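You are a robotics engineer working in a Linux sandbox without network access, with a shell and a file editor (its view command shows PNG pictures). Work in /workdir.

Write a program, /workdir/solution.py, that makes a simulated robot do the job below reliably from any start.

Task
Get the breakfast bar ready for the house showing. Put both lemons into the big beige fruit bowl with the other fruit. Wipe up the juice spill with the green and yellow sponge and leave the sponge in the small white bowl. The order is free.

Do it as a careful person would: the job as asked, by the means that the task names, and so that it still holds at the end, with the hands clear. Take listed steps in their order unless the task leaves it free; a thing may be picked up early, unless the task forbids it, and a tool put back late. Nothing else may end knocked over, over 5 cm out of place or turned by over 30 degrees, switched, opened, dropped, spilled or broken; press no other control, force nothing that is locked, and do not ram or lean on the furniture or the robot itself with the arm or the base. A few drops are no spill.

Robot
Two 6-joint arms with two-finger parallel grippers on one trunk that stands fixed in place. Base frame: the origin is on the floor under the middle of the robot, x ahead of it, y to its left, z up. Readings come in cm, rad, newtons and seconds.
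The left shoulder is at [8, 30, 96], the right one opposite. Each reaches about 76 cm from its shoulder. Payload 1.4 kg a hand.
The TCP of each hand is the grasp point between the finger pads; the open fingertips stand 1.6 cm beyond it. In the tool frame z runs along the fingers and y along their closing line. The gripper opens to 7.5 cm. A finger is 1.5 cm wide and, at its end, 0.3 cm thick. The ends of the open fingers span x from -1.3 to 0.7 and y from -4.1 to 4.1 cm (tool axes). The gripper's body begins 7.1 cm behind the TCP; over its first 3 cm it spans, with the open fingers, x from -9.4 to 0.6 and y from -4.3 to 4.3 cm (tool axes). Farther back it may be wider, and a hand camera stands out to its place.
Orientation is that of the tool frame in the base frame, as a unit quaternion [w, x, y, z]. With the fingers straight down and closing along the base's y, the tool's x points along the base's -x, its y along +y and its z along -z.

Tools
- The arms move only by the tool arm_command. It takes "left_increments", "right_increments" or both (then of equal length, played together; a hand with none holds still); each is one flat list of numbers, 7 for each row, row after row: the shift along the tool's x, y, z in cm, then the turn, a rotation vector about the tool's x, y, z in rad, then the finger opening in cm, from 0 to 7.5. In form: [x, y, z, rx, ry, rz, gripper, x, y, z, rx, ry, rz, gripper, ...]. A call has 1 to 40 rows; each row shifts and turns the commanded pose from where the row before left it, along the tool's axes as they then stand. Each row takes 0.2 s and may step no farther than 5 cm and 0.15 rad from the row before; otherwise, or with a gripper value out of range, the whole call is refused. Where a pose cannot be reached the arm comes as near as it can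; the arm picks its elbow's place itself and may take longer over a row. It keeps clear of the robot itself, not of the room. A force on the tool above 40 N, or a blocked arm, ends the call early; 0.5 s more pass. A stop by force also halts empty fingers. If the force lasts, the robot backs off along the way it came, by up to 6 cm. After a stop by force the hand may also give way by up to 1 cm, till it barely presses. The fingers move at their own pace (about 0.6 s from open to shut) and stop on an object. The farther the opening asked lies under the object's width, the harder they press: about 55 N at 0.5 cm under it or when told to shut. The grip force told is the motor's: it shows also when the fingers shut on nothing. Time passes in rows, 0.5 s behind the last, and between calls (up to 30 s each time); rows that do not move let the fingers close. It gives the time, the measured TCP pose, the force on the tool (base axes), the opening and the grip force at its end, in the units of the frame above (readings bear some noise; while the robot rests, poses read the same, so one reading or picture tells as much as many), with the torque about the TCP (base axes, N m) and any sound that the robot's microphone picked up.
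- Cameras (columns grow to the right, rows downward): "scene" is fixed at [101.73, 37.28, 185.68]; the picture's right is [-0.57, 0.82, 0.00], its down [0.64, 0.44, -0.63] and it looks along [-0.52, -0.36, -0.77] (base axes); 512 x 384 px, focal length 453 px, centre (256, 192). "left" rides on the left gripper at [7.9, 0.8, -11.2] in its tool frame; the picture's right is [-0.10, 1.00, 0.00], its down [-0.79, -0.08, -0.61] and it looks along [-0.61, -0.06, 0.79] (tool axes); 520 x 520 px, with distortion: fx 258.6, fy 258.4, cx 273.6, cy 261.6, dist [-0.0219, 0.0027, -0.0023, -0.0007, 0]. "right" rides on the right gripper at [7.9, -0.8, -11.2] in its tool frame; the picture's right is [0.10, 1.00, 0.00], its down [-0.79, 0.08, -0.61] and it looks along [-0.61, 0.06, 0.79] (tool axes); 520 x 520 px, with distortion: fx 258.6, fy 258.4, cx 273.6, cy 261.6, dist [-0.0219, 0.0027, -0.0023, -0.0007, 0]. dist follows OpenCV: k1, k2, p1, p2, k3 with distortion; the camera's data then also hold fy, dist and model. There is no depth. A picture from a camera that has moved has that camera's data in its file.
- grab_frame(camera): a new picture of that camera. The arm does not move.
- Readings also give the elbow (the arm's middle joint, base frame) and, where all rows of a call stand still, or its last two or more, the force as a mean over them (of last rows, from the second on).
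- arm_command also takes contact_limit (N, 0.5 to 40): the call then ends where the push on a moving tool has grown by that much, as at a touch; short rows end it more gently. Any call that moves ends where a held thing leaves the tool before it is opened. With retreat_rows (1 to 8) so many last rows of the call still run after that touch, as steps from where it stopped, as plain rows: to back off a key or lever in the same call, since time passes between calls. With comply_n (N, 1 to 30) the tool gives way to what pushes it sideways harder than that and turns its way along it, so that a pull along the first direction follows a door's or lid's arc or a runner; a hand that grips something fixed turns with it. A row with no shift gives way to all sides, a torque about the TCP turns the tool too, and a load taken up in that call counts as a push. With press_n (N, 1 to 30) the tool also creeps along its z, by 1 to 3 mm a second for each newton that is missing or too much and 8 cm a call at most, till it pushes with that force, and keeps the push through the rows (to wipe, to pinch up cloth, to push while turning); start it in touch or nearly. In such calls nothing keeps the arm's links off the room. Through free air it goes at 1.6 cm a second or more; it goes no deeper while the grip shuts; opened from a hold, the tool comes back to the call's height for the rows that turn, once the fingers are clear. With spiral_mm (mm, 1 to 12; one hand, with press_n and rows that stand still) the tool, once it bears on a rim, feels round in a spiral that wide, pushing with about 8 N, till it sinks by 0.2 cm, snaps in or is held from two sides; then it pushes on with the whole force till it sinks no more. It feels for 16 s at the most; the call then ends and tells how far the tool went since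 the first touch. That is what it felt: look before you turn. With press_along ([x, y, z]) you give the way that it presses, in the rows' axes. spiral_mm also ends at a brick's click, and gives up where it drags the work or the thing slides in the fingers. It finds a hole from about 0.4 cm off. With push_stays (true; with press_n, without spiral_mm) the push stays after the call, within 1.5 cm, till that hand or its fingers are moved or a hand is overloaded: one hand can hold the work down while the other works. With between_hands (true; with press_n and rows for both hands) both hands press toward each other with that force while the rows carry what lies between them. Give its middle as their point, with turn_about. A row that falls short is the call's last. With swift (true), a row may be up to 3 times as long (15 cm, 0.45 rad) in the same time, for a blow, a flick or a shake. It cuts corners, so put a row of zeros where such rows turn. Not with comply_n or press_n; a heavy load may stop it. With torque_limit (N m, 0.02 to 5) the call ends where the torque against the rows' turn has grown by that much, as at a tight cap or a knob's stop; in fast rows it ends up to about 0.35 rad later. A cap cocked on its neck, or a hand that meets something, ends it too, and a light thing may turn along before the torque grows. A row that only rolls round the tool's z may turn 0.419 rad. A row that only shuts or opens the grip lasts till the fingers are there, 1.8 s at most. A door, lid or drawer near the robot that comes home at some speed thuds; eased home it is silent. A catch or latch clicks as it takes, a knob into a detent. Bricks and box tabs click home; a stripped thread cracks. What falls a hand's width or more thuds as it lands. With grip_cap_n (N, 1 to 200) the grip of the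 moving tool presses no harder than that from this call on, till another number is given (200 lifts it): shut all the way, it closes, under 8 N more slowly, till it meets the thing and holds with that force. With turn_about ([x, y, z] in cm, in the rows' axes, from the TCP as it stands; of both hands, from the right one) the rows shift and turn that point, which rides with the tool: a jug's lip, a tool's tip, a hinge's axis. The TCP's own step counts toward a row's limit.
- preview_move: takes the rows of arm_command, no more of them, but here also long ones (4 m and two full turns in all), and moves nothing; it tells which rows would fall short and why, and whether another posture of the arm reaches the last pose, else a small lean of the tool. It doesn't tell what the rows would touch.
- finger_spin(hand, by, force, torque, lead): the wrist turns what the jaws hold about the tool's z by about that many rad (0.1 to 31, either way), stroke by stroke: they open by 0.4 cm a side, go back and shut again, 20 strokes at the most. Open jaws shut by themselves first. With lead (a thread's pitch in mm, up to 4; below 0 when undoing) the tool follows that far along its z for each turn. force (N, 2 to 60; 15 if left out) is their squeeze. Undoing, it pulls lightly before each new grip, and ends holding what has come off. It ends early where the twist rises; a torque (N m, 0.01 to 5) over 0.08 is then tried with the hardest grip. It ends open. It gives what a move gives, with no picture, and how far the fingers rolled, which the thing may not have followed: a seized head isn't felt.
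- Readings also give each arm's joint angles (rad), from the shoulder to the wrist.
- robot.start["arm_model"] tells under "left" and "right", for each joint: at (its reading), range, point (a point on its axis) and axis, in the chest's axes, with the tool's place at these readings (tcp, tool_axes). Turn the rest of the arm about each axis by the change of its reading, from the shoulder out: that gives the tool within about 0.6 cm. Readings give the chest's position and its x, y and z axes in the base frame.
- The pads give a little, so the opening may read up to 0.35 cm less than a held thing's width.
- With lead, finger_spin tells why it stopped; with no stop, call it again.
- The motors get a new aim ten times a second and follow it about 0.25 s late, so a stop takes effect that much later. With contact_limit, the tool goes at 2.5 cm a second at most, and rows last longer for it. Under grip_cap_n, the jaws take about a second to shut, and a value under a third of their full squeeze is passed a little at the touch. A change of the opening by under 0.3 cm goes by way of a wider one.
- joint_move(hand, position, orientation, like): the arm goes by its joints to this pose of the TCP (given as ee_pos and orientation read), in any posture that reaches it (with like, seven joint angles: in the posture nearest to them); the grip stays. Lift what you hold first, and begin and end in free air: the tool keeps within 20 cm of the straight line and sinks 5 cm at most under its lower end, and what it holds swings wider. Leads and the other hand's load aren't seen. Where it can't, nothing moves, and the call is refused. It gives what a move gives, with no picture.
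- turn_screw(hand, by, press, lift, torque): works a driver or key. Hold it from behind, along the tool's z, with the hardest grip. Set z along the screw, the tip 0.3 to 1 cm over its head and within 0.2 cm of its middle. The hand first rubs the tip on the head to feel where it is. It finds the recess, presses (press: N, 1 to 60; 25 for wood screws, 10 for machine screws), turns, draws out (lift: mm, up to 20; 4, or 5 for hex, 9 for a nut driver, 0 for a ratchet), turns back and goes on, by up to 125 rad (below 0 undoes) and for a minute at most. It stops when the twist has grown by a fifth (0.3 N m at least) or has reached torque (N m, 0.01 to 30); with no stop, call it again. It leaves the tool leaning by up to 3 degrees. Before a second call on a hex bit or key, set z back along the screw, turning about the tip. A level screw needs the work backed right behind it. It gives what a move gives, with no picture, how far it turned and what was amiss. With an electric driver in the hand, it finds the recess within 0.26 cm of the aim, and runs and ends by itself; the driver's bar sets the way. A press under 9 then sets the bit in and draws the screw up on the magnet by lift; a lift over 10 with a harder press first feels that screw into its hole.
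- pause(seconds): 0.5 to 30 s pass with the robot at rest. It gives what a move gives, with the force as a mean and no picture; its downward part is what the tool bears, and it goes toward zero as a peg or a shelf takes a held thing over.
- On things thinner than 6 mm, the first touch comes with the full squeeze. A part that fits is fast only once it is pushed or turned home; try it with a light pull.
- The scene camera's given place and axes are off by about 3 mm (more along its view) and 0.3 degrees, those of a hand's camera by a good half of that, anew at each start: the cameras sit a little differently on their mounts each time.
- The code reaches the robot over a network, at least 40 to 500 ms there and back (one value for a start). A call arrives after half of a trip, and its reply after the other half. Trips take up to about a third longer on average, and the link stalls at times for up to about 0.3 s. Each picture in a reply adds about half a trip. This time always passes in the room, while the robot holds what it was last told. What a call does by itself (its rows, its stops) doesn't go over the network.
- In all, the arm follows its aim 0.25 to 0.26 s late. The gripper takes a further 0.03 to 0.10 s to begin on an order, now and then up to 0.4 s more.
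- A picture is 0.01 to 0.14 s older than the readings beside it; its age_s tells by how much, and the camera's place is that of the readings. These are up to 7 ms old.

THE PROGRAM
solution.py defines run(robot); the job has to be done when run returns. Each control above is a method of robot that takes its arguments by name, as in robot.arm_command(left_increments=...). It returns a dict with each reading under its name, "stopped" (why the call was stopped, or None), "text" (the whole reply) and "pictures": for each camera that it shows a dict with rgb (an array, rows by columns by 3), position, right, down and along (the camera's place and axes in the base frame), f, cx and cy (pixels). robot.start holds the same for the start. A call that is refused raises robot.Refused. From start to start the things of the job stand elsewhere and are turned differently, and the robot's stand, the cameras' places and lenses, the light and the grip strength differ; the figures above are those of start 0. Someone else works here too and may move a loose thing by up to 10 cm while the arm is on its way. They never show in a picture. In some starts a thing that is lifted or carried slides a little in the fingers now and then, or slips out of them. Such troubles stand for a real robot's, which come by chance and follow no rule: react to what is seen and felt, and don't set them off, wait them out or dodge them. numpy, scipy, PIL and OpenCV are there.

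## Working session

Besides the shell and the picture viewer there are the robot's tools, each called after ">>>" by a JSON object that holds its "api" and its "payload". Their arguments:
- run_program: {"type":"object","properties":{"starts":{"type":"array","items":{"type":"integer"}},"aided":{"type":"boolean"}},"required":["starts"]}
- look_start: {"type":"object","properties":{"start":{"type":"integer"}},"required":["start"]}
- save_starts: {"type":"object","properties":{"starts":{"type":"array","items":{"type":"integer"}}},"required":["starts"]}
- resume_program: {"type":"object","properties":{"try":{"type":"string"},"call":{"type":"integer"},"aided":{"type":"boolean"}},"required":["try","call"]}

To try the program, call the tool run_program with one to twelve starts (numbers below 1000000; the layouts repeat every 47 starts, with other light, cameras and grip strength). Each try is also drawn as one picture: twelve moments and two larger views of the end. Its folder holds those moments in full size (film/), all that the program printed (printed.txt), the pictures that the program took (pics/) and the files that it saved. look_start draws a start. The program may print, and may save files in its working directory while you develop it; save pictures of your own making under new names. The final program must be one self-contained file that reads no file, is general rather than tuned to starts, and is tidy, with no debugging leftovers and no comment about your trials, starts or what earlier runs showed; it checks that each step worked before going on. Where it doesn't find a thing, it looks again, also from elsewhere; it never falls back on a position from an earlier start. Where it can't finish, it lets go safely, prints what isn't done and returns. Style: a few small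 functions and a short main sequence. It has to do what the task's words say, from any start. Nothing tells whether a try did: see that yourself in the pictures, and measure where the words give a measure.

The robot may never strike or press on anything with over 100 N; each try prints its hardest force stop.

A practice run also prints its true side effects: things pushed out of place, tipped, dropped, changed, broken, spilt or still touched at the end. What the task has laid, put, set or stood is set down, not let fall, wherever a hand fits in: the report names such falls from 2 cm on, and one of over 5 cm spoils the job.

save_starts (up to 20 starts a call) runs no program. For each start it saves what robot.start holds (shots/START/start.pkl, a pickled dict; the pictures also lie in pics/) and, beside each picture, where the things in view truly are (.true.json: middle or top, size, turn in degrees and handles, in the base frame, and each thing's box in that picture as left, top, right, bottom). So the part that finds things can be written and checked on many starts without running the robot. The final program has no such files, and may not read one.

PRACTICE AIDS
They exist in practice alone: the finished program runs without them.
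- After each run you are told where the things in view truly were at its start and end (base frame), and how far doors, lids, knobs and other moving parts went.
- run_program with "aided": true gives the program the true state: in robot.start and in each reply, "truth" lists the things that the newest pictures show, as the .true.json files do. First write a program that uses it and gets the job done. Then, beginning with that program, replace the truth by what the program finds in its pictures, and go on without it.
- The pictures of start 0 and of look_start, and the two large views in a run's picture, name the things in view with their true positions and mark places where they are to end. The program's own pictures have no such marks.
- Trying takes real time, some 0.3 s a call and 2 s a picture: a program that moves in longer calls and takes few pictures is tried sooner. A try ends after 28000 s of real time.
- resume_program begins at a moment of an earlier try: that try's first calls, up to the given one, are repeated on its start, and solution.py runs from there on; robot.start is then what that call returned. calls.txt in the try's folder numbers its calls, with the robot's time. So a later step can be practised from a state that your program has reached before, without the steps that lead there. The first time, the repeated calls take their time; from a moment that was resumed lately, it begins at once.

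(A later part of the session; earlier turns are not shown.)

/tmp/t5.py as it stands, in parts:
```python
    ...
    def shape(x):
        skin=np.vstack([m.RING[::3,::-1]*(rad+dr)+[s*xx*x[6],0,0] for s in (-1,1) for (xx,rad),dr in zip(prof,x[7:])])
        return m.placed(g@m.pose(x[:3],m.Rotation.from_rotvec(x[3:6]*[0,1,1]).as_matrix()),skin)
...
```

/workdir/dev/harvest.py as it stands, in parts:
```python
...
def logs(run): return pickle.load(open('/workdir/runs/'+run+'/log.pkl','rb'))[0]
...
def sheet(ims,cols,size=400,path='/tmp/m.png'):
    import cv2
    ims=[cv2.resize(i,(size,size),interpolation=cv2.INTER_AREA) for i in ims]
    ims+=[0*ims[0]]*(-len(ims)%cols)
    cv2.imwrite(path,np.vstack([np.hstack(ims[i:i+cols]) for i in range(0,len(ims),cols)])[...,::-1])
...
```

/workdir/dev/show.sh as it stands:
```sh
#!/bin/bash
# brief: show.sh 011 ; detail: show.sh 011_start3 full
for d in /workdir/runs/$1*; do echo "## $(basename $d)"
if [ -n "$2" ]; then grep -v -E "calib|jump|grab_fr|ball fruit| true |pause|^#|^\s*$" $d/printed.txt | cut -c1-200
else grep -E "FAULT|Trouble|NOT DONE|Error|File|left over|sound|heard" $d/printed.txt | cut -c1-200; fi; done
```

View /tmp/m.png

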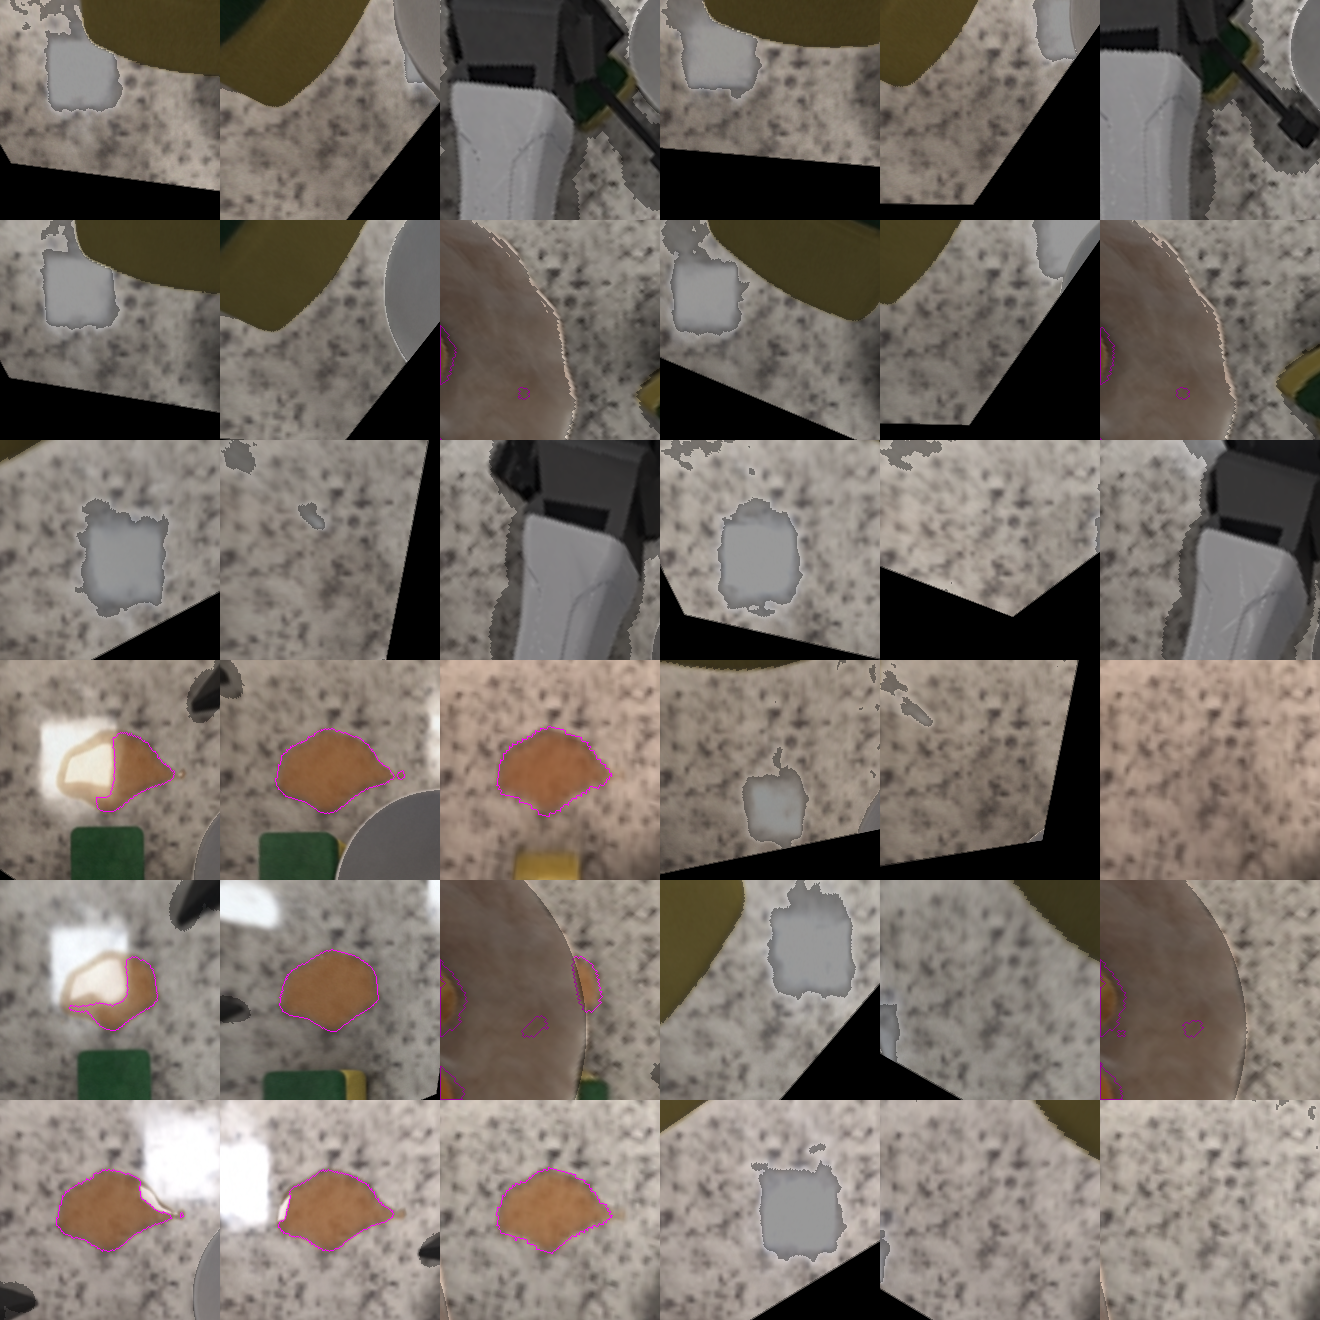

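>>> {"api": "run_program", "payload": {"starts": [152,246,254,293,189,191,192,194,196,198,200,202]}}

```text
start 152: the program ran to its end; ended at 407 s after 215 calls; force stops 0; side effects: none; picture: runs/023_start152/film.png
truly, at the start (base frame, cm): lemon middle [55.2, 28.7, 96.2], turned 63.0 degrees; fruit bowl middle [67.0, -4.0, 100.5], turned 90.0 degrees; lemon middle [64.5, 26.8, 95.8], turned 140.0 degrees; sponge middle [51.4, -32.9, 94.1]; cereal bowl middle [56.0, -54.3, 95.9], turned -5.0 degrees; side plate middle [61.0, 26.0, 93.5], turned 90.0 degrees; orange middle [59.2, -10.5, 101.8], turned 22.0 degrees; apple middle [59.3, -1.3, 100.0], turned -152.0 degrees; orange middle [62.8, 5.1, 101.6], turned -53.0 degrees; apple middle [67.9, -11.9, 99.6], turned -100.0 degrees
truly, at the end (base frame, cm): lemon middle [54.9, -5.6, 103.0], turned 47.0 degrees; fruit bowl middle [67.0, -4.0, 100.5], turned 90.0 degrees; lemon middle [57.3, 2.9, 104.7], turned 44.0 degrees; sponge middle [56.2, -54.3, 96.5]; cereal bowl middle [56.0, -54.3, 95.9], turned -5.0 degrees; side plate middle [61.0, 26.0, 93.5], turned 90.0 degrees; orange middle [59.2, -10.6, 101.7], turned 21.0 degrees

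start 246: the program ran to its end; ended at 400 s after 213 calls; force stops 0; side effects: none; picture: runs/023_start246/film.png
truly, at the start (base frame, cm): lemon middle [55.2, 28.7, 96.2], turned 63.0 degrees; fruit bowl middle [67.0, -4.0, 100.5], turned 90.0 degrees; lemon middle [64.5, 26.8, 95.8], turned 140.0 degrees; sponge middle [51.4, -32.9, 94.1]; cereal bowl middle [56.0, -54.3, 95.9], turned -5.0 degrees; side plate middle [61.0, 26.0, 93.5], turned 90.0 degrees; orange middle [59.2, -10.5, 101.8], turned 22.0 degrees; orange middle [63.5, -6.5, 97.5], turned 132.0 degrees; apple middle [59.3, -1.3, 100.0], turned -152.0 degrees; apple middle [67.9, -11.9, 99.6], turned -100.0 degrees; orange middle [62.8, 5.1, 101.6], turned -53.0 degrees
truly, at the end (base frame, cm): lemon middle [56.9, 3.0, 104.7], turned 50.0 degrees; fruit bowl middle [67.0, -4.0, 100.5], turned 90.0 degrees; lemon middle [63.4, 8.8, 106.5], turned 108.0 degrees; sponge middle [56.1, -54.5, 96.5]; cereal bowl middle [56.0, -54.3, 95.9], turned -5.0 degrees; side plate middle [61.0, 26.0, 93.5], turned 90.0 degrees; orange middle [59.1, -10.5, 101.7], turned 22.0 degrees

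start 254: the program ran to its end; ended at 386 s after 205 calls; force stops 0; side effects: none; picture: runs/023_start254/film.png
truly, at the start (base frame, cm): lemon middle [55.2, 28.7, 96.2], turned 63.0 degrees; fruit bowl middle [67.0, -4.0, 100.5], turned 90.0 degrees; lemon middle [64.5, 26.8, 95.8], turned 140.0 degrees; sponge middle [49.0, -29.7, 94.1]; cereal bowl middle [51.9, -48.5, 95.9], turned -135.0 degrees; side plate middle [61.0, 26.0, 93.5], turned 90.0 degrees; orange middle [59.2, -10.5, 101.8], turned 22.0 degrees; orange middle [63.5, -6.5, 97.5], turned 132.0 degrees; apple middle [59.3, -1.3, 100.0], turned -152.0 degrees; orange middle [62.8, 5.1, 101.6], turned -53.0 degrees; apple middle [67.9, -11.9, 99.6], turned -100.0 degrees
truly, at the end (base frame, cm): lemon middle [56.9, 2.9, 104.9], turned 70.0 degrees; fruit bowl middle [67.0, -4.0, 100.5], turned 90.0 degrees; lemon middle [63.3, 8.8, 106.5], turned 93.0 degrees; sponge middle [52.0, -48.5, 96.5]; cereal bowl middle [51.9, -48.5, 95.9], turned -135.0 degrees; side plate middle [61.0, 26.0, 93.5], turned 90.0 degrees; orange middle [59.1, -10.5, 101.8], turned 22.0 degrees

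start 293: the program ran to its end; ended at 408 s after 213 calls; force stops 0; side effects: none; picture: runs/023_start293/film.png
truly, at the start (base frame, cm): lemon middle [55.2, 28.7, 96.2], turned 63.0 degrees; fruit bowl middle [67.0, -4.0, 100.5], turned 90.0 degrees; lemon middle [64.5, 26.8, 95.8], turned 140.0 degrees; sponge middle [51.4, -32.9, 94.1]; cereal bowl middle [56.0, -54.3, 95.9], turned -5.0 degrees; side plate middle [61.0, 26.0, 93.5], turned 90.0 degrees; orange middle [59.2, -10.5, 101.8], turned 22.0 degrees; orange middle [63.5, -6.5, 97.5], turned 132.0 degrees; apple middle [59.3, -1.3, 100.0], turned -152.0 degrees; orange middle [62.8, 5.1, 101.6], turned -53.0 degrees; apple middle [67.9, -11.9, 99.6], turned -100.0 degrees
truly, at the end (base frame, cm): lemon middle [57.0, 3.0, 104.8], turned 70.0 degrees; fruit bowl middle [67.0, -4.0, 100.5], turned 90.0 degrees; lemon middle [55.3, -5.2, 103.4], turned 67.0 degrees; sponge middle [56.0, -54.3, 96.5]; cereal bowl middle [56.0, -54.3, 95.9], turned -5.0 degrees; side plate middle [61.0, 26.0, 93.5], turned 90.0 degrees; orange middle [59.2, -10.6, 101.8], turned 21.0 degrees

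start 189: the program ran to its end; ended at 388 s after 206 calls; force stops 0; side effects: none; picture: runs/023_start189/film.png
truly, at the start (base frame, cm): lemon middle [55.2, 33.7, 96.2], turned 63.0 degrees; fruit bowl middle [67.0, 1.0, 100.5], turned 90.0 degrees; lemon middle [64.5, 31.8, 95.8], turned 140.0 degrees; sponge middle [55.9, -25.3, 94.1]; cereal bowl middle [57.1, -43.1, 95.9], turned 53.0 degrees; side plate middle [61.0, 31.0, 93.5], turned 90.0 degrees; orange middle [59.2, -5.5, 101.8], turned 22.0 degrees; orange middle [63.5, -1.5, 97.5], turned 132.0 degrees
truly, at the end (base frame, cm): lemon middle [56.5, 8.1, 104.3], turned 57.0 degrees; fruit bowl middle [67.0, 1.0, 100.5], turned 90.0 degrees; lemon middle [55.0, -0.4, 103.0], turned 127.0 degrees; sponge middle [57.2, -43.2, 96.5]; cereal bowl middle [57.1, -43.1, 95.9], turned 53.0 degrees; side plate middle [61.0, 31.0, 93.5], turned 90.0 degrees; orange middle [63.0, 10.2, 101.6], turned -51.0 degrees; orange middle [59.2, -5.6, 101.7], turned 23.0 degrees; apple middle [59.4, 3.8, 100.0], turned -152.0 degrees

start 191: the program ran to its end; ended at 402 s after 204 calls; force stops 0; side effects: none; picture: runs/023_start191/film.png
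truly, at the start (base frame, cm): lemon middle [60.2, 33.7, 96.2], turned 63.0 degrees; fruit bowl middle [72.0, 1.0, 100.5], turned 90.0 degrees; lemon middle [69.5, 31.8, 95.8], turned 140.0 degrees; sponge middle [53.9, -23.4, 94.1]; cereal bowl middle [61.8, -46.7, 95.9], turned 113.0 degrees; orange middle [64.2, -5.5, 101.8], turned 22.0 degrees; orange middle [68.5, -1.5, 97.5], turned 132.0 degrees; side plate middle [66.0, 31.0, 93.5], turned 90.0 degrees; apple middle [72.9, -6.9, 99.6], turned -100.0 degrees; apple middle [64.3, 3.7, 100.0], turned -152.0 degrees
truly, at the end (base frame, cm): lemon middle [61.7, 7.9, 104.6], turned 66.0 degrees; fruit bowl middle [72.0, 1.0, 100.5], turned 90.0 degrees; lemon middle [66.3, 13.7, 106.5], turned 77.0 degrees; sponge middle [61.9, -46.8, 96.5]; cereal bowl middle [61.8, -46.7, 95.9], turned 113.0 degrees; side plate middle [66.0, 31.0, 93.5], turned 90.0 degrees

start 192: the program ran to its end; ended at 367 s after 209 calls; force stops 0; side effects: none; picture: runs/023_start192/film.png
truly, at the start (base frame, cm): lemon middle [55.2, 38.7, 96.2], turned 63.0 degrees; fruit bowl middle [67.0, 6.0, 100.5], turned 90.0 degrees; lemon middle [64.5, 36.8, 95.8], turned 140.0 degrees; sponge middle [47.7, -19.1, 94.1]; cereal bowl middle [51.6, -38.4, 95.9], turned -15.0 degrees; side plate middle [61.0, 36.0, 93.5], turned 90.0 degrees; orange middle [59.2, -0.5, 101.8], turned 22.0 degrees
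truly, at the end (base frame, cm): lemon middle [56.9, 13.1, 104.7], turned 57.0 degrees; fruit bowl middle [67.0, 6.0, 100.5], turned 90.0 degrees; lemon middle [55.2, 4.9, 103.4], turned 36.0 degrees; sponge middle [51.5, -40.1, 96.6]; cereal bowl middle [51.0, -40.0, 95.9], turned -30.0 degrees; side plate middle [61.0, 36.0, 93.5], turned 90.0 degrees; orange middle [62.9, 15.1, 101.6], turned -52.0 degrees; apple middle [59.3, 8.8, 100.0], turned -152.0 degrees

start 194: the program ran to its end; ended at 368 s after 202 calls; force stops 0; side effects: none; picture: runs/023_start194/film.png
truly, at the start (base frame, cm): lemon middle [55.2, 43.7, 96.2], turned 63.0 degrees; fruit bowl middle [67.0, 11.0, 100.5], turned 90.0 degrees; lemon middle [64.5, 41.8, 95.8], turned 140.0 degrees; sponge middle [50.2, -23.1, 94.1]; cereal bowl middle [58.9, -42.7, 95.9], turned -134.0 degrees; side plate middle [61.0, 41.0, 93.5], turned 90.0 degrees
truly, at the end (base frame, cm): lemon middle [56.6, 18.4, 104.4], turned 36.0 degrees; fruit bowl middle [67.0, 11.0, 100.5], turned 90.0 degrees; lemon middle [54.8, 9.4, 103.2], turned 128.0 degrees; sponge middle [59.1, -42.9, 96.5]; cereal bowl middle [58.9, -42.7, 95.9], turned -134.0 degrees; side plate middle [61.0, 41.0, 93.5], turned 90.0 degrees; orange middle [63.0, 20.2, 101.6], turned -51.0 degrees; apple middle [59.4, 13.8, 100.0], turned -153.0 degrees; orange middle [66.0, 15.4, 97.7], turned 90.0 degrees; orange middle [59.2, 4.4, 101.8], turned 22.0 degrees

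start 196: the program ran to its end; ended at 417 s after 209 calls; force stops 0; side effects: none; picture: runs/023_start196/film.png
truly, at the start (base frame, cm): lemon middle [45.2, 33.7, 96.2], turned 63.0 degrees; fruit bowl middle [57.0, 1.0, 100.5], turned 90.0 degrees; lemon middle [54.5, 31.8, 95.8], turned 140.0 degrees; sponge middle [37.0, -23.9, 94.1]; cereal bowl middle [49.7, -51.8, 95.9], turned -141.0 degrees; side plate middle [51.0, 31.0, 93.5], turned 90.0 degrees
truly, at the end (base frame, cm): lemon middle [46.6, 8.4, 104.5], turned 42.0 degrees; fruit bowl middle [57.0, 1.0, 100.5], turned 90.0 degrees; lemon middle [45.0, -0.4, 103.0], turned 128.0 degrees; sponge middle [49.7, -51.9, 96.5]; cereal bowl middle [49.7, -51.8, 95.9], turned -141.0 degrees; side plate middle [51.0, 31.0, 93.5], turned 90.0 degrees; orange middle [53.0, 10.2, 101.6], turned -50.0 degrees; orange middle [49.2, -5.5, 101.8], turned 22.0 degrees; apple middle [49.4, 3.8, 100.0], turned -153.0 degrees; orange middle [56.0, 5.4, 97.7], turned 89.0 degrees; apple middle [57.9, -6.9, 99.6], turned -100.0 degrees

start 198: the program ran to its end; ended at 398 s after 199 calls; force stops 0; side effects: none; picture: runs/023_start198/film.png
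truly, at the start (base frame, cm): lemon middle [45.2, 53.7, 96.2], turned 63.0 degrees; fruit bowl middle [57.0, 21.0, 100.5], turned 90.0 degrees; lemon middle [54.5, 51.8, 95.8], turned 140.0 degrees; sponge middle [45.2, -6.9, 94.1]; cereal bowl middle [53.8, -30.0, 95.9], turned 133.0 degrees; side plate middle [51.0, 51.0, 93.5], turned 90.0 degrees; orange middle [52.8, 30.1, 101.6], turned -53.0 degrees; apple middle [49.3, 23.7, 100.0], turned -152.0 degrees; orange middle [55.9, 25.4, 97.7], turned 90.0 degrees
truly, at the end (base frame, cm): lemon middle [57.2, 21.3, 102.3], turned -172.0 degrees; fruit bowl middle [57.0, 21.0, 100.5], turned 90.0 degrees; lemon middle [46.8, 28.8, 104.3], turned 115.0 degrees; sponge middle [53.9, -29.9, 96.5]; cereal bowl middle [53.8, -30.0, 95.9], turned 133.0 degrees; apple middle [49.4, 23.8, 100.0], turned -153.0 degrees; orange middle [53.1, 30.3, 101.6], turned -50.0 degrees; orange middle [49.1, 14.5, 101.7], turned 22.0 degrees; orange middle [56.0, 25.4, 97.7], turned 89.0 degrees; side plate middle [51.0, 51.0, 93.5], turned 90.0 degrees; orange middle [53.5, 18.5, 97.5], turned 131.0 degrees; apple middle [63.0, 26.3, 99.4], turned -50.0 degrees; orange middle [60.8, 19.4, 97.6], turned 166.0 degrees; apple middle [57.9, 13.1, 99.6], turned -100.0 degrees

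start 200: the program ran to its end; ended at 368 s after 200 calls; force stops 0; side effects: none; picture: runs/023_start200/film.png
truly, at the start (base frame, cm): lemon middle [45.2, 43.7, 96.2], turned 63.0 degrees; fruit bowl middle [57.0, 11.0, 100.5], turned 90.0 degrees; lemon middle [54.5, 41.8, 95.8], turned 140.0 degrees; sponge middle [41.0, -13.4, 94.1]; cereal bowl middle [59.0, -33.6, 95.9], turned -47.0 degrees; side plate middle [51.0, 41.0, 93.5], turned 90.0 degrees; orange middle [52.8, 20.1, 101.6], turned -53.0 degrees; apple middle [49.3, 13.7, 100.0], turned -152.0 degrees
truly, at the end (base frame, cm): lemon middle [46.5, 18.3, 104.3], turned 38.0 degrees; fruit bowl middle [57.0, 11.0, 100.5], turned 90.0 degrees; lemon middle [57.0, 11.1, 102.4], turned 51.0 degrees; sponge middle [59.2, -33.6, 96.5]; cereal bowl middle [59.0, -33.6, 95.9], turned -47.0 degrees; side plate middle [51.0, 41.0, 93.5], turned 90.0 degrees; orange middle [53.0, 20.2, 101.6], turned -52.0 degrees; apple middle [49.4, 13.8, 100.0], turned -153.0 degrees; orange middle [56.0, 15.4, 97.7], turned 90.0 degrees; orange middle [49.2, 4.4, 101.8], turned 21.0 degrees; orange middle [53.5, 8.4, 97.5], turned 132.0 degrees; apple middle [63.0, 16.3, 99.4], turned -51.0 degrees; orange middle [60.8, 9.4, 97.6], turned 167.0 degrees

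start 202: the program ran to its end; ended at 441 s after 226 calls; force stops 0; side effects: lemon was let fall 2 cm into its place; picture: runs/023_start202/film.png
truly, at the start (base frame, cm): lemon middle [55.2, 33.7, 96.2], turned 63.0 degrees; fruit bowl middle [67.0, 1.0, 100.5], turned 90.0 degrees; lemon middle [64.5, 31.8, 95.8], turned 140.0 degrees; sponge middle [53.9, -24.8, 94.1]; cereal bowl middle [51.9, -38.6, 95.9], turned -12.0 degrees; side plate middle [61.0, 31.0, 93.5], turned 90.0 degrees; orange middle [59.2, -5.5, 101.8], turned 22.0 degrees; orange middle [62.8, 10.1, 101.6], turned -53.0 degrees; apple middle [59.3, 3.7, 100.0], turned -152.0 degrees; orange middle [65.9, 5.4, 97.7], turned 90.0 degrees; orange middle [63.5, -1.5, 97.5], turned 132.0 degrees
truly, at the end (base frame, cm): lemon middle [56.3, 7.9, 104.6], turned 75.0 degrees; fruit bowl middle [67.0, 1.0, 100.5], turned 90.0 degrees; lemon middle [61.4, 13.7, 106.5], turned 147.0 degrees; sponge middle [51.9, -38.7, 96.5]; cereal bowl middle [51.9, -38.6, 95.9], turned -12.0 degrees; side plate middle [61.0, 31.0, 93.5], turned 90.0 degrees; orange middle [59.2, -5.5, 101.8], turned 22.0 degrees; orange middle [62.9, 10.1, 101.6], turned -53.0 degrees
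```

```bash
cd /workdir; dev/show.sh 023; dev/show.sh 023_start192 full | sed -n '/wipe_up_spill/,$p' | cut -c1-190; grep "dish small" runs/023_start192/printed.txt | head -8
```

```text
## 023_start152
    left over 0 0 0
## 023_start189
    left over 0 0 0
## 023_start191
    left over 0 0 0
## 023_start192
    left over 0 0 0
## 023_start194
    left over 0 0 0
## 023_start196
    left over 0 1 0
## 023_start198
    left over 0 0 0
## 023_start200
    left over 0 0 0
## 023_start202
    left over 0 39 39
    left over 0 0 0
## 023_start246
    left over 0 0 0
## 023_start254
    left over 0 0 0
## 023_start293
    left over 0 0 0
    ===== wipe_up_spill
    look [ 66.09 -19.57  92.5 ] side [-0.51 -0.47  0.73] -0.73
    look [ 66.09 -19.57  92.5 ] side [-0.66  0.19  0.72] -0.72
    spill 642 [array([ 66.15, -19.51,  92.5 ])] [8.1 9.9 0. ]
    look [ 51.   -38.    96.52] side [-0.2   0.19  0.96] -0.77
    look [ 51.   -38.    96.52] side [-0.4  -0.3   0.87] -0.58
    dish small bowl [ 51.  -38.2  92.5] 1.3 3
    look [ 47.01 -18.99  94.25] side [-0.36 -0.48  0.8 ] -0.8
    look [ 47.01 -18.99  94.25] side [-0.55  0.24  0.8 ] -0.8
    fit sponge [ 46.99 -18.92  94.21] [-0.99  0.14  0.  ] 287 [0.07 0.12 0.19] [-0.2  -0.05  0.13  0.03 -0.    0.  ]
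    plan 1.43 1.43 [ 46.99 -18.89  95.16] y [ 0.14  0.99 -0.03] z [ 0.71 -0.12 -0.7 ] gap 1.1
    dish fruit bowl [66.4  6.6 92.5] 0.93 2
    dish small bowl [ 51.4 -38.4  92.5] 1.18 2
    fit sponge [ 47.1  -18.81  94.37] [-0.99  0.14  0.01] 221 [0.04 0.07 0.1 ] [-0.06 -0.12  0.18 -0.   -0.01 -0.  ]
    fit sponge [ 47.07 -18.95  94.34] [-0.99  0.16  0.01] 225 [0.04 0.06 0.1 ] [ 0.01  0.15 -0.04 -0.   -0.   -0.02]
    strokes 0.82 0.76 [-0.32  0.95  0.  ] [[-0.2,-3.8],[1.8,-3.1],[1.8,-3.1],[1.5,-0.2],[0.4,-1.3],[-2.9,-2.4],[-4.6,0.7],[-1.3,1.8],[0.9,1.8],[-1.8,3.1],[-4.0,3.1],[-7.1,3.5]]
    fit sponge [ 61.89 -24.67 103.47] [ 0.98  0.2  -0.  ] 212 [0.05 0.09 0.27] [-0.02 -0.17 -0.13 -0.05  0.02 -0.11]
    hold [ 0.89 -0.    0.58] [ 0.99 -0.17  0.65]
    dish fruit bowl [66.4  6.4 92.5] 0.96 2
    dish small bowl [ 50.8 -38.2  92.5] 1.24 2
    ===== wipe_up_spill
    look [ 66.15 -19.51  92.5 ] side [-0.71 -0.24  0.66] -0.65
    look [ 66.15 -19.51  92.5 ] side [-0.78  0.29  0.56] -0.48
    left over 0 0 0
    ===== put_away_sponge
    look [ 51.   -38.2   96.52] side [-0.56  0.3   0.77] 0.04
    look [ 51.   -38.2   96.52] side [-0.43 -0.36  0.82] 0.17
    dish small bowl [ 50.4 -39.8  92.5] 1.21 3
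    plan 0.98 0.98 [ 50.6  -39.78  97.65] y [-0.06  1.   -0.01] z [ 0.73  0.04 -0.68] gap 1.22
    fit sponge [ 46.49 -39.51 105.88] [ 0.98  0.18 -0.03] 212 [0.07 0.12 0.24] [-0.01  0.29  0.01  0.04  0.03  0.1 ]
    hold [ 0.99 -0.    0.65] [1.   0.29 0.64]
    dish fruit bowl [66.4  6.4 92.5] 1.08 2
    dish small bowl [ 50.4 -39.6  92.5] 1.14 2
    dish fruit bowl [66.4  6.4 92.5] 1.06 1
    dish small bowl [ 50.8 -40.   92.5] 1.06 1
    ===== put_away_sponge
    look [ 50.4  -39.8   96.52] side [-0.46  0.07  0.89] -0.7
    look [ 50.4  -39.8   96.52] side [-0.38 -0.53  0.76] -0.57
    dish small bowl [ 50.2 -39.6  92.5] 1.2 3
    fit sponge [ 50.95 -39.91  96.7 ] [-0.99 -0.02 -0.13] 285 [0.12 0.18 0.25] [-0.95  0.11  0.22  0.01  0.13  0.02]
    ===== free_hands
Done: both lemons in the fruit bowl
Done: spill wiped up
Done: sponge in the small bowl
Done: hands clear
    dish small bowl [ 51.  -38.   92.5] 1.01 7
    dish small bowl [ 50.8 -38.2  92.5] 1.25 2
    dish small bowl [ 50.8 -38.2  92.5] 1.26 2
    dish small bowl [ 51.  -38.2  92.5] 1.26 1
    dish small bowl [ 50.8 -38.2  92.5] 1.25 2
    dish small bowl [ 51.  -38.6  92.5] 1.18 2
    dish small bowl [ 50.8 -38.2  92.5] 1.25 1
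    dish small bowl [ 51.  -38.2  92.5] 1.3 3
```

```bash
cd /workdir; sed -n '/strokes/,/put_away_sponge/p' runs/023_start192/printed.txt | grep -v -E "calib" | cut -c1-200; ls runs/023_start192/ runs/023_start192/film; ls runs/023_start192/pics | tail -32 | tr '\n' ' '; cat dev/replay.py dev/selfmask.py
```

```text
    strokes 0.82 0.76 [-0.32  0.95  0.  ] [[-0.2,-3.8],[1.8,-3.1],[1.8,-3.1],[1.5,-0.2],[0.4,-1.3],[-2.9,-2.4],[-4.6,0.7],[-1.3,1.8],[0.9,1.8],[-1.8,3.1],[-4.0,3.1],[-7.1,3.5]]
#164 r n=8 t=279.2 [62.65, -24.55, 104.17] F[-13.4, 0.7, -6.7] o=4.1 g=6.2 
    q [0.06 0.69 0.81 0.85 0.16 0.14] true [ 62.05 -24.5  104.78] lag [-0.28 -0.01  0.49]
#165 pause t=280.2 o=7.5 g=0.1 o=4.1 g=6.5
#166 grab_frame {'camera': 'right'}
    jump [-0.03  0.05 -0.15] [-0.4 -0.  -0.2 -0.8  1.5  2.5] [-1.   0.2  0.2 -0.   0.  -0.1] [0.04 0.05 0.04 0.06 0.05 0.11]
    fit sponge [ 61.89 -24.67 103.47] [ 0.98  0.2  -0.  ] 212 [0.05 0.09 0.27] [-0.02 -0.17 -0.13 -0.05  0.02 -0.11]
    hold [ 0.89 -0.    0.58] [ 0.99 -0.17  0.65]
#167 grab_frame {'camera': 'scene'}
    dish fruit bowl [66.4  6.4 92.5] 0.96 2
    dish small bowl [ 50.8 -38.2  92.5] 1.24 2
#168 r n=9 t=284.4 [66.0, -23.76, 97.77] F[-1.3, 0.2, 4.1] o=4.1 g=6.7 
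    q [0.07 0.82 0.86 0.67 0.16 0.14] true [ 65.37 -23.71  98.25] lag [ 0.02 -0.24  1.3 ]
#169 r n=2 t=285.4 [66.01, -22.92, 97.0] F[1.7, 0.2, 5.5] o=4.1 g=6.1 
    q [0.08 0.82 0.88 0.64 0.16 0.12] true [ 65.35 -22.83  97.48] lag [-0.01  0.69  0.27]
#170 r n=1 t=286.1 [66.06, -22.96, 96.98] F[-5.2, 2.4, 3.4] o=4.1 g=6.5 
    q [0.08 0.82 0.88 0.64 0.16 0.12] true [ 65.42 -22.84  97.41] lag [0.06 0.51 0.35]
#171 r n=40 t=294.7 [63.74, -17.3, 94.28] F[-14.1, -3.2, 2.2] o=4.12 g=8.0 
#172 r n=36 t=302.5 [64.19, -24.78, 97.22] F[-2.1, 0.4, -3.4] o=4.1 g=6.0 
    q [0.05 0.8  0.87 0.75 0.17 0.15] true [ 63.57 -24.67  97.73] lag [ 0.11 -0.57 -3.82]
    ===== wipe_up_spill
    look [ 66.15 -19.51  92.5 ] side [-0.71 -0.24  0.66] -0.65
#173 r n=9 t=306.3 [53.02, -21.32, 112.87] F[7.9, 0.4, 7.0] o=4.1 g=6.2 
    q [0.12 0.55 0.61 1.29 0.27 0.28] true [ 52.4  -21.08 113.4 ] lag [-0.01 -0.35  0.82]
#174 pause t=307.3 o=7.5 g=0.1 o=4.1 g=6.4
#175 grab_frame {'camera': 'right'}
    jump [-0.27 -0.16 -0.05] [-0.4 -0.  -0.2 -0.7  1.5  2.5] [-0.9  0.2  0.1 -0.   0.  -0.1] [-0.07 -0.    0.01  0.05 -0.12  0.02]
    look [ 66.15 -19.51  92.5 ] side [-0.78  0.29  0.56] -0.48
#176 r n=11 t=312.4 [57.07, -19.07, 106.32] F[6.9, 3.0, 3.1] o=4.1 g=6.3 
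    q [ 0.37  0.68  0.72  1.15 -0.68 -0.77] true [ 56.37 -18.95 106.64] lag [-0.12  0.33  0.3 ]
#177 pause t=313.5 o=7.5 g=0.0 o=4.1 g=7.0
#178 grab_frame {'camera': 'right'}
    jump [ 0.01 -0.   -0.22] [-0.4 -0.  -0.3 -0.7  1.5  2.5] [-0.9  0.2  0.1 -0.   0.  -0.1] [ 0.01  0.06  0.03 -0.01  0.01  0.08]
#179 grab_frame {'camera': 'scene'}
    left over 0 0 0
    ===== put_away_sponge
runs/023_start192/:
calls.txt
film
film.png
log.pkl
pics
printed.txt
solution.py

runs/023_start192/film:
00_0s.png
01_25s.png
02_55s.png
03_77s.png
04_102s.png
05_130s.png
06_164s.png
07_209s.png
08_248s.png
09_282s.png
10_359s.png
11_367s.png
174_scene.json 174_scene.png 177_right.json 177_right.png 190_right.json 190_right.png 191_scene.json 191_scene.png 200_right.json 200_right.png 203_right.json 203_right.png 204_scene.json 204_scene.png 207_right.json 207_right.png 210_right.json 210_right.png 211_scene.json 211_scene.png 214_right.json 214_right.png 215_scene.json 215_scene.png 220_scene.json 220_scene.png 229_right.json 229_right.png 233_right.json 233_right.png 234_scene.json 234_scene.png """Replay a run's log through its own solution.py; hook(name) lets me stop and inspect."""
import pickle, sys, types, numpy as np
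class End(BaseException): pass
class Replay:
    REPLAY = True
    class Refused(Exception): pass
    def __init__(s, log, upto=None):
        s.log = log; s.start = log[0][2]; s.i = 0; s.upto = upto or len(log)
    def __getattr__(s, n):
        def f(**k):
            s.i += 1
            if s.i >= s.upto: raise End()
            assert s.log[s.i][0] == n, (s.i, n, s.log[s.i][0])
            return s.log[s.i][2]
        return f
def load(run, src=None):
    m = types.ModuleType('sol'); exec(compile(open(src or run + '/solution.py').read(), 'solution.py', 'exec'), m.__dict__)
    return m, pickle.load(open(run + '/log.pkl', 'rb'))[0]
def play(m, log, upto=None, quiet=True):
    import io, contextlib
    r = Replay(log, upto); m.R = r
    with contextlib.redirect_stdout(io.StringIO() if quiet else sys.stdout):
        try: m.run(r)
        except End: pass
import sys; sys.path.insert(0,'/workdir/dev')
from harvest import *
import cv2, re, glob, os
def scenes(m,run):
    """scene views of a run with the arms' state (errors taken from the log's printed notes)"""
    L=logs(run); err={'left':np.zeros(18),'right':np.zeros(18)}; cam=None; out={}
    class R: start=L[0][2]
    arms={n:m.Arm(R,None,n) for n in err}
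    for line in open('/workdir/runs/'+run+'/printed.txt'):
        g=re.match(r"#(\d+) grab_frame \{'camera': '(\w+)'",line)
        if g:
            cam=g[2]
            if cam=='scene':
                i=int(g[1]); st=[]
                for n,a in arms.items():
                    a=copy.copy(a); j=i
                    while n+'_joint angles' not in L[j][2]: j-=1
                    a.read(L[j][2]); a.errors=err[n].copy(); st.append(a)
                out[i]=(L[i][2]['pictures']['scene'],st)
        if line.strip().startswith('jump'):
            p=[np.array(x.split(),float) for x in re.findall(r'\[([^\]]*)\]',line)]
            err[cam]=np.r_[np.radians(p[1]),p[2],np.zeros(6)]
    return out
if __name__=='__main__':
    m=module(); ims=[]; rng=np.random.default_rng(int(sys.argv[1]))
    for run in sorted(map(os.path.basename,glob.glob('/workdir/runs/018_*'))):
        sc=scenes(m,run); keys=[k for k in sc if k>25]
        for i in rng.choice(keys,1):
            pic,arms=sc[i]; v=m.View(pic)
            for a in arms: v.blank_out(a.limbs(a.q)).blank_out(a.body(a.tool()))
            a=max(arms,key=lambda a:a.tool()[0,3]); c=v.project(m.placed(a.tool(),np.array([[-4.,0,-16]]))[0])
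            A=np.array([[2.5,0,200-2.5*c[0]],[0,2.5,200-2.5*c[1]]])
            im=cv2.warpAffine((255*(v.rgb/255)**0.6).astype(np.uint8),A,(400,400),flags=cv2.INTER_CUBIC); F=cv2.warpAffine(v.free*255,A,(400,400))>127
            im[F&~m.ndimage.binary_erosion(F)]=(255,0,0); ims.append(im)
    sheet(ims,4,400)
```

```bash
cd /workdir; sed -n '/===== put_away_sponge/,/plan/p' runs/023_start192/printed.txt | grep -v calib | head -20 | cut -c1-180; cat > /tmp/v.py <<'E'
import sys; sys.path.insert(0,'/workdir/dev')
from harvest import *
import cv2
L=logs(sys.argv[1]); ims=[]
for i in range(int(sys.argv[2]),int(sys.argv[3])):
    if L[i][0]=='grab_frame':
        p=list(L[i][2]['pictures'].values())[0]; im=np.zeros((520,520,3),np.uint8); im[:p['rgb'].shape[0],:p['rgb'].shape[1]]=p['rgb']
        cv2.putText(im,str(i),(5,20),0,0.7,(0,255,255)); ims.append(im)
sheet(ims,min(4,len(ims)),440)
E
cp /tmp/v.py dev/pv.py; python dev/pv.py 023_start192 164 189
```

```text
    ===== put_away_sponge
    look [ 51.   -38.2   96.52] side [-0.56  0.3   0.77] 0.04
#180 r n=7 t=317.9 [49.17, -32.39, 111.41] F[7.6, -0.4, 5.5] o=4.1 g=7.0 
    q [-0.03  0.48  0.7   1.42 -0.11 -0.18] true [ 48.57 -32.25 111.72] lag [ 0.15  0.12 -0.43]
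#181 pause t=318.9 o=7.5 g=0.1 o=4.1 g=6.9
#182 grab_frame {'camera': 'right'}
    jump [0.05 0.03 0.01] [-0.4 -0.  -0.3 -0.7  1.6  2.5] [-0.9  0.2  0.1 -0.   0.  -0.1] [ 0.04  0.   -0.01 -0.09  0.13 -0.02]
    look [ 51.   -38.2   96.52] side [-0.43 -0.36  0.82] 0.17
#183 r n=11 t=325.6 [48.85, -39.8, 112.59] F[8.6, -2.5, 7.7] o=4.1 g=5.9 
    q [-0.25  0.43  0.75  1.44  0.29  1.14] true [ 48.49 -39.67 113.14] lag [-0.09 -0.05 -0.02]
#184 pause t=326.6 o=7.5 g=0.0 o=4.1 g=6.8
#185 grab_frame {'camera': 'right'}
    jump [-0.    0.09 -0.01] [-0.4 -0.  -0.3 -0.7  1.6  2.5] [-0.9  0.2  0.1 -0.   0.  -0.1] [0. 0. 0. 0. 0. 0.]
#186 grab_frame {'camera': 'scene'}
    dish small bowl [ 50.4 -39.8  92.5] 1.21 3
    plan 0.98 0.98 [ 50.6  -39.78  97.65] y [-0.06  1.   -0.01] z [ 0.73  0.04 -0.68] gap 1.22
    ===== put_away_sponge
    look [ 50.4  -39.8   96.52] side [-0.46  0.07  0.89] -0.7
#202 r n=13 t=352.6 [43.43, -35.17, 117.11] F[1.6, -2.1, 1.4] o=7.5 g=0.1 
    q [ 0.19  0.09  1.23  1.27 -0.55  1.29] true [ 43.   -34.82 117.26] lag [ 0.13 -0.01  0.13]
```

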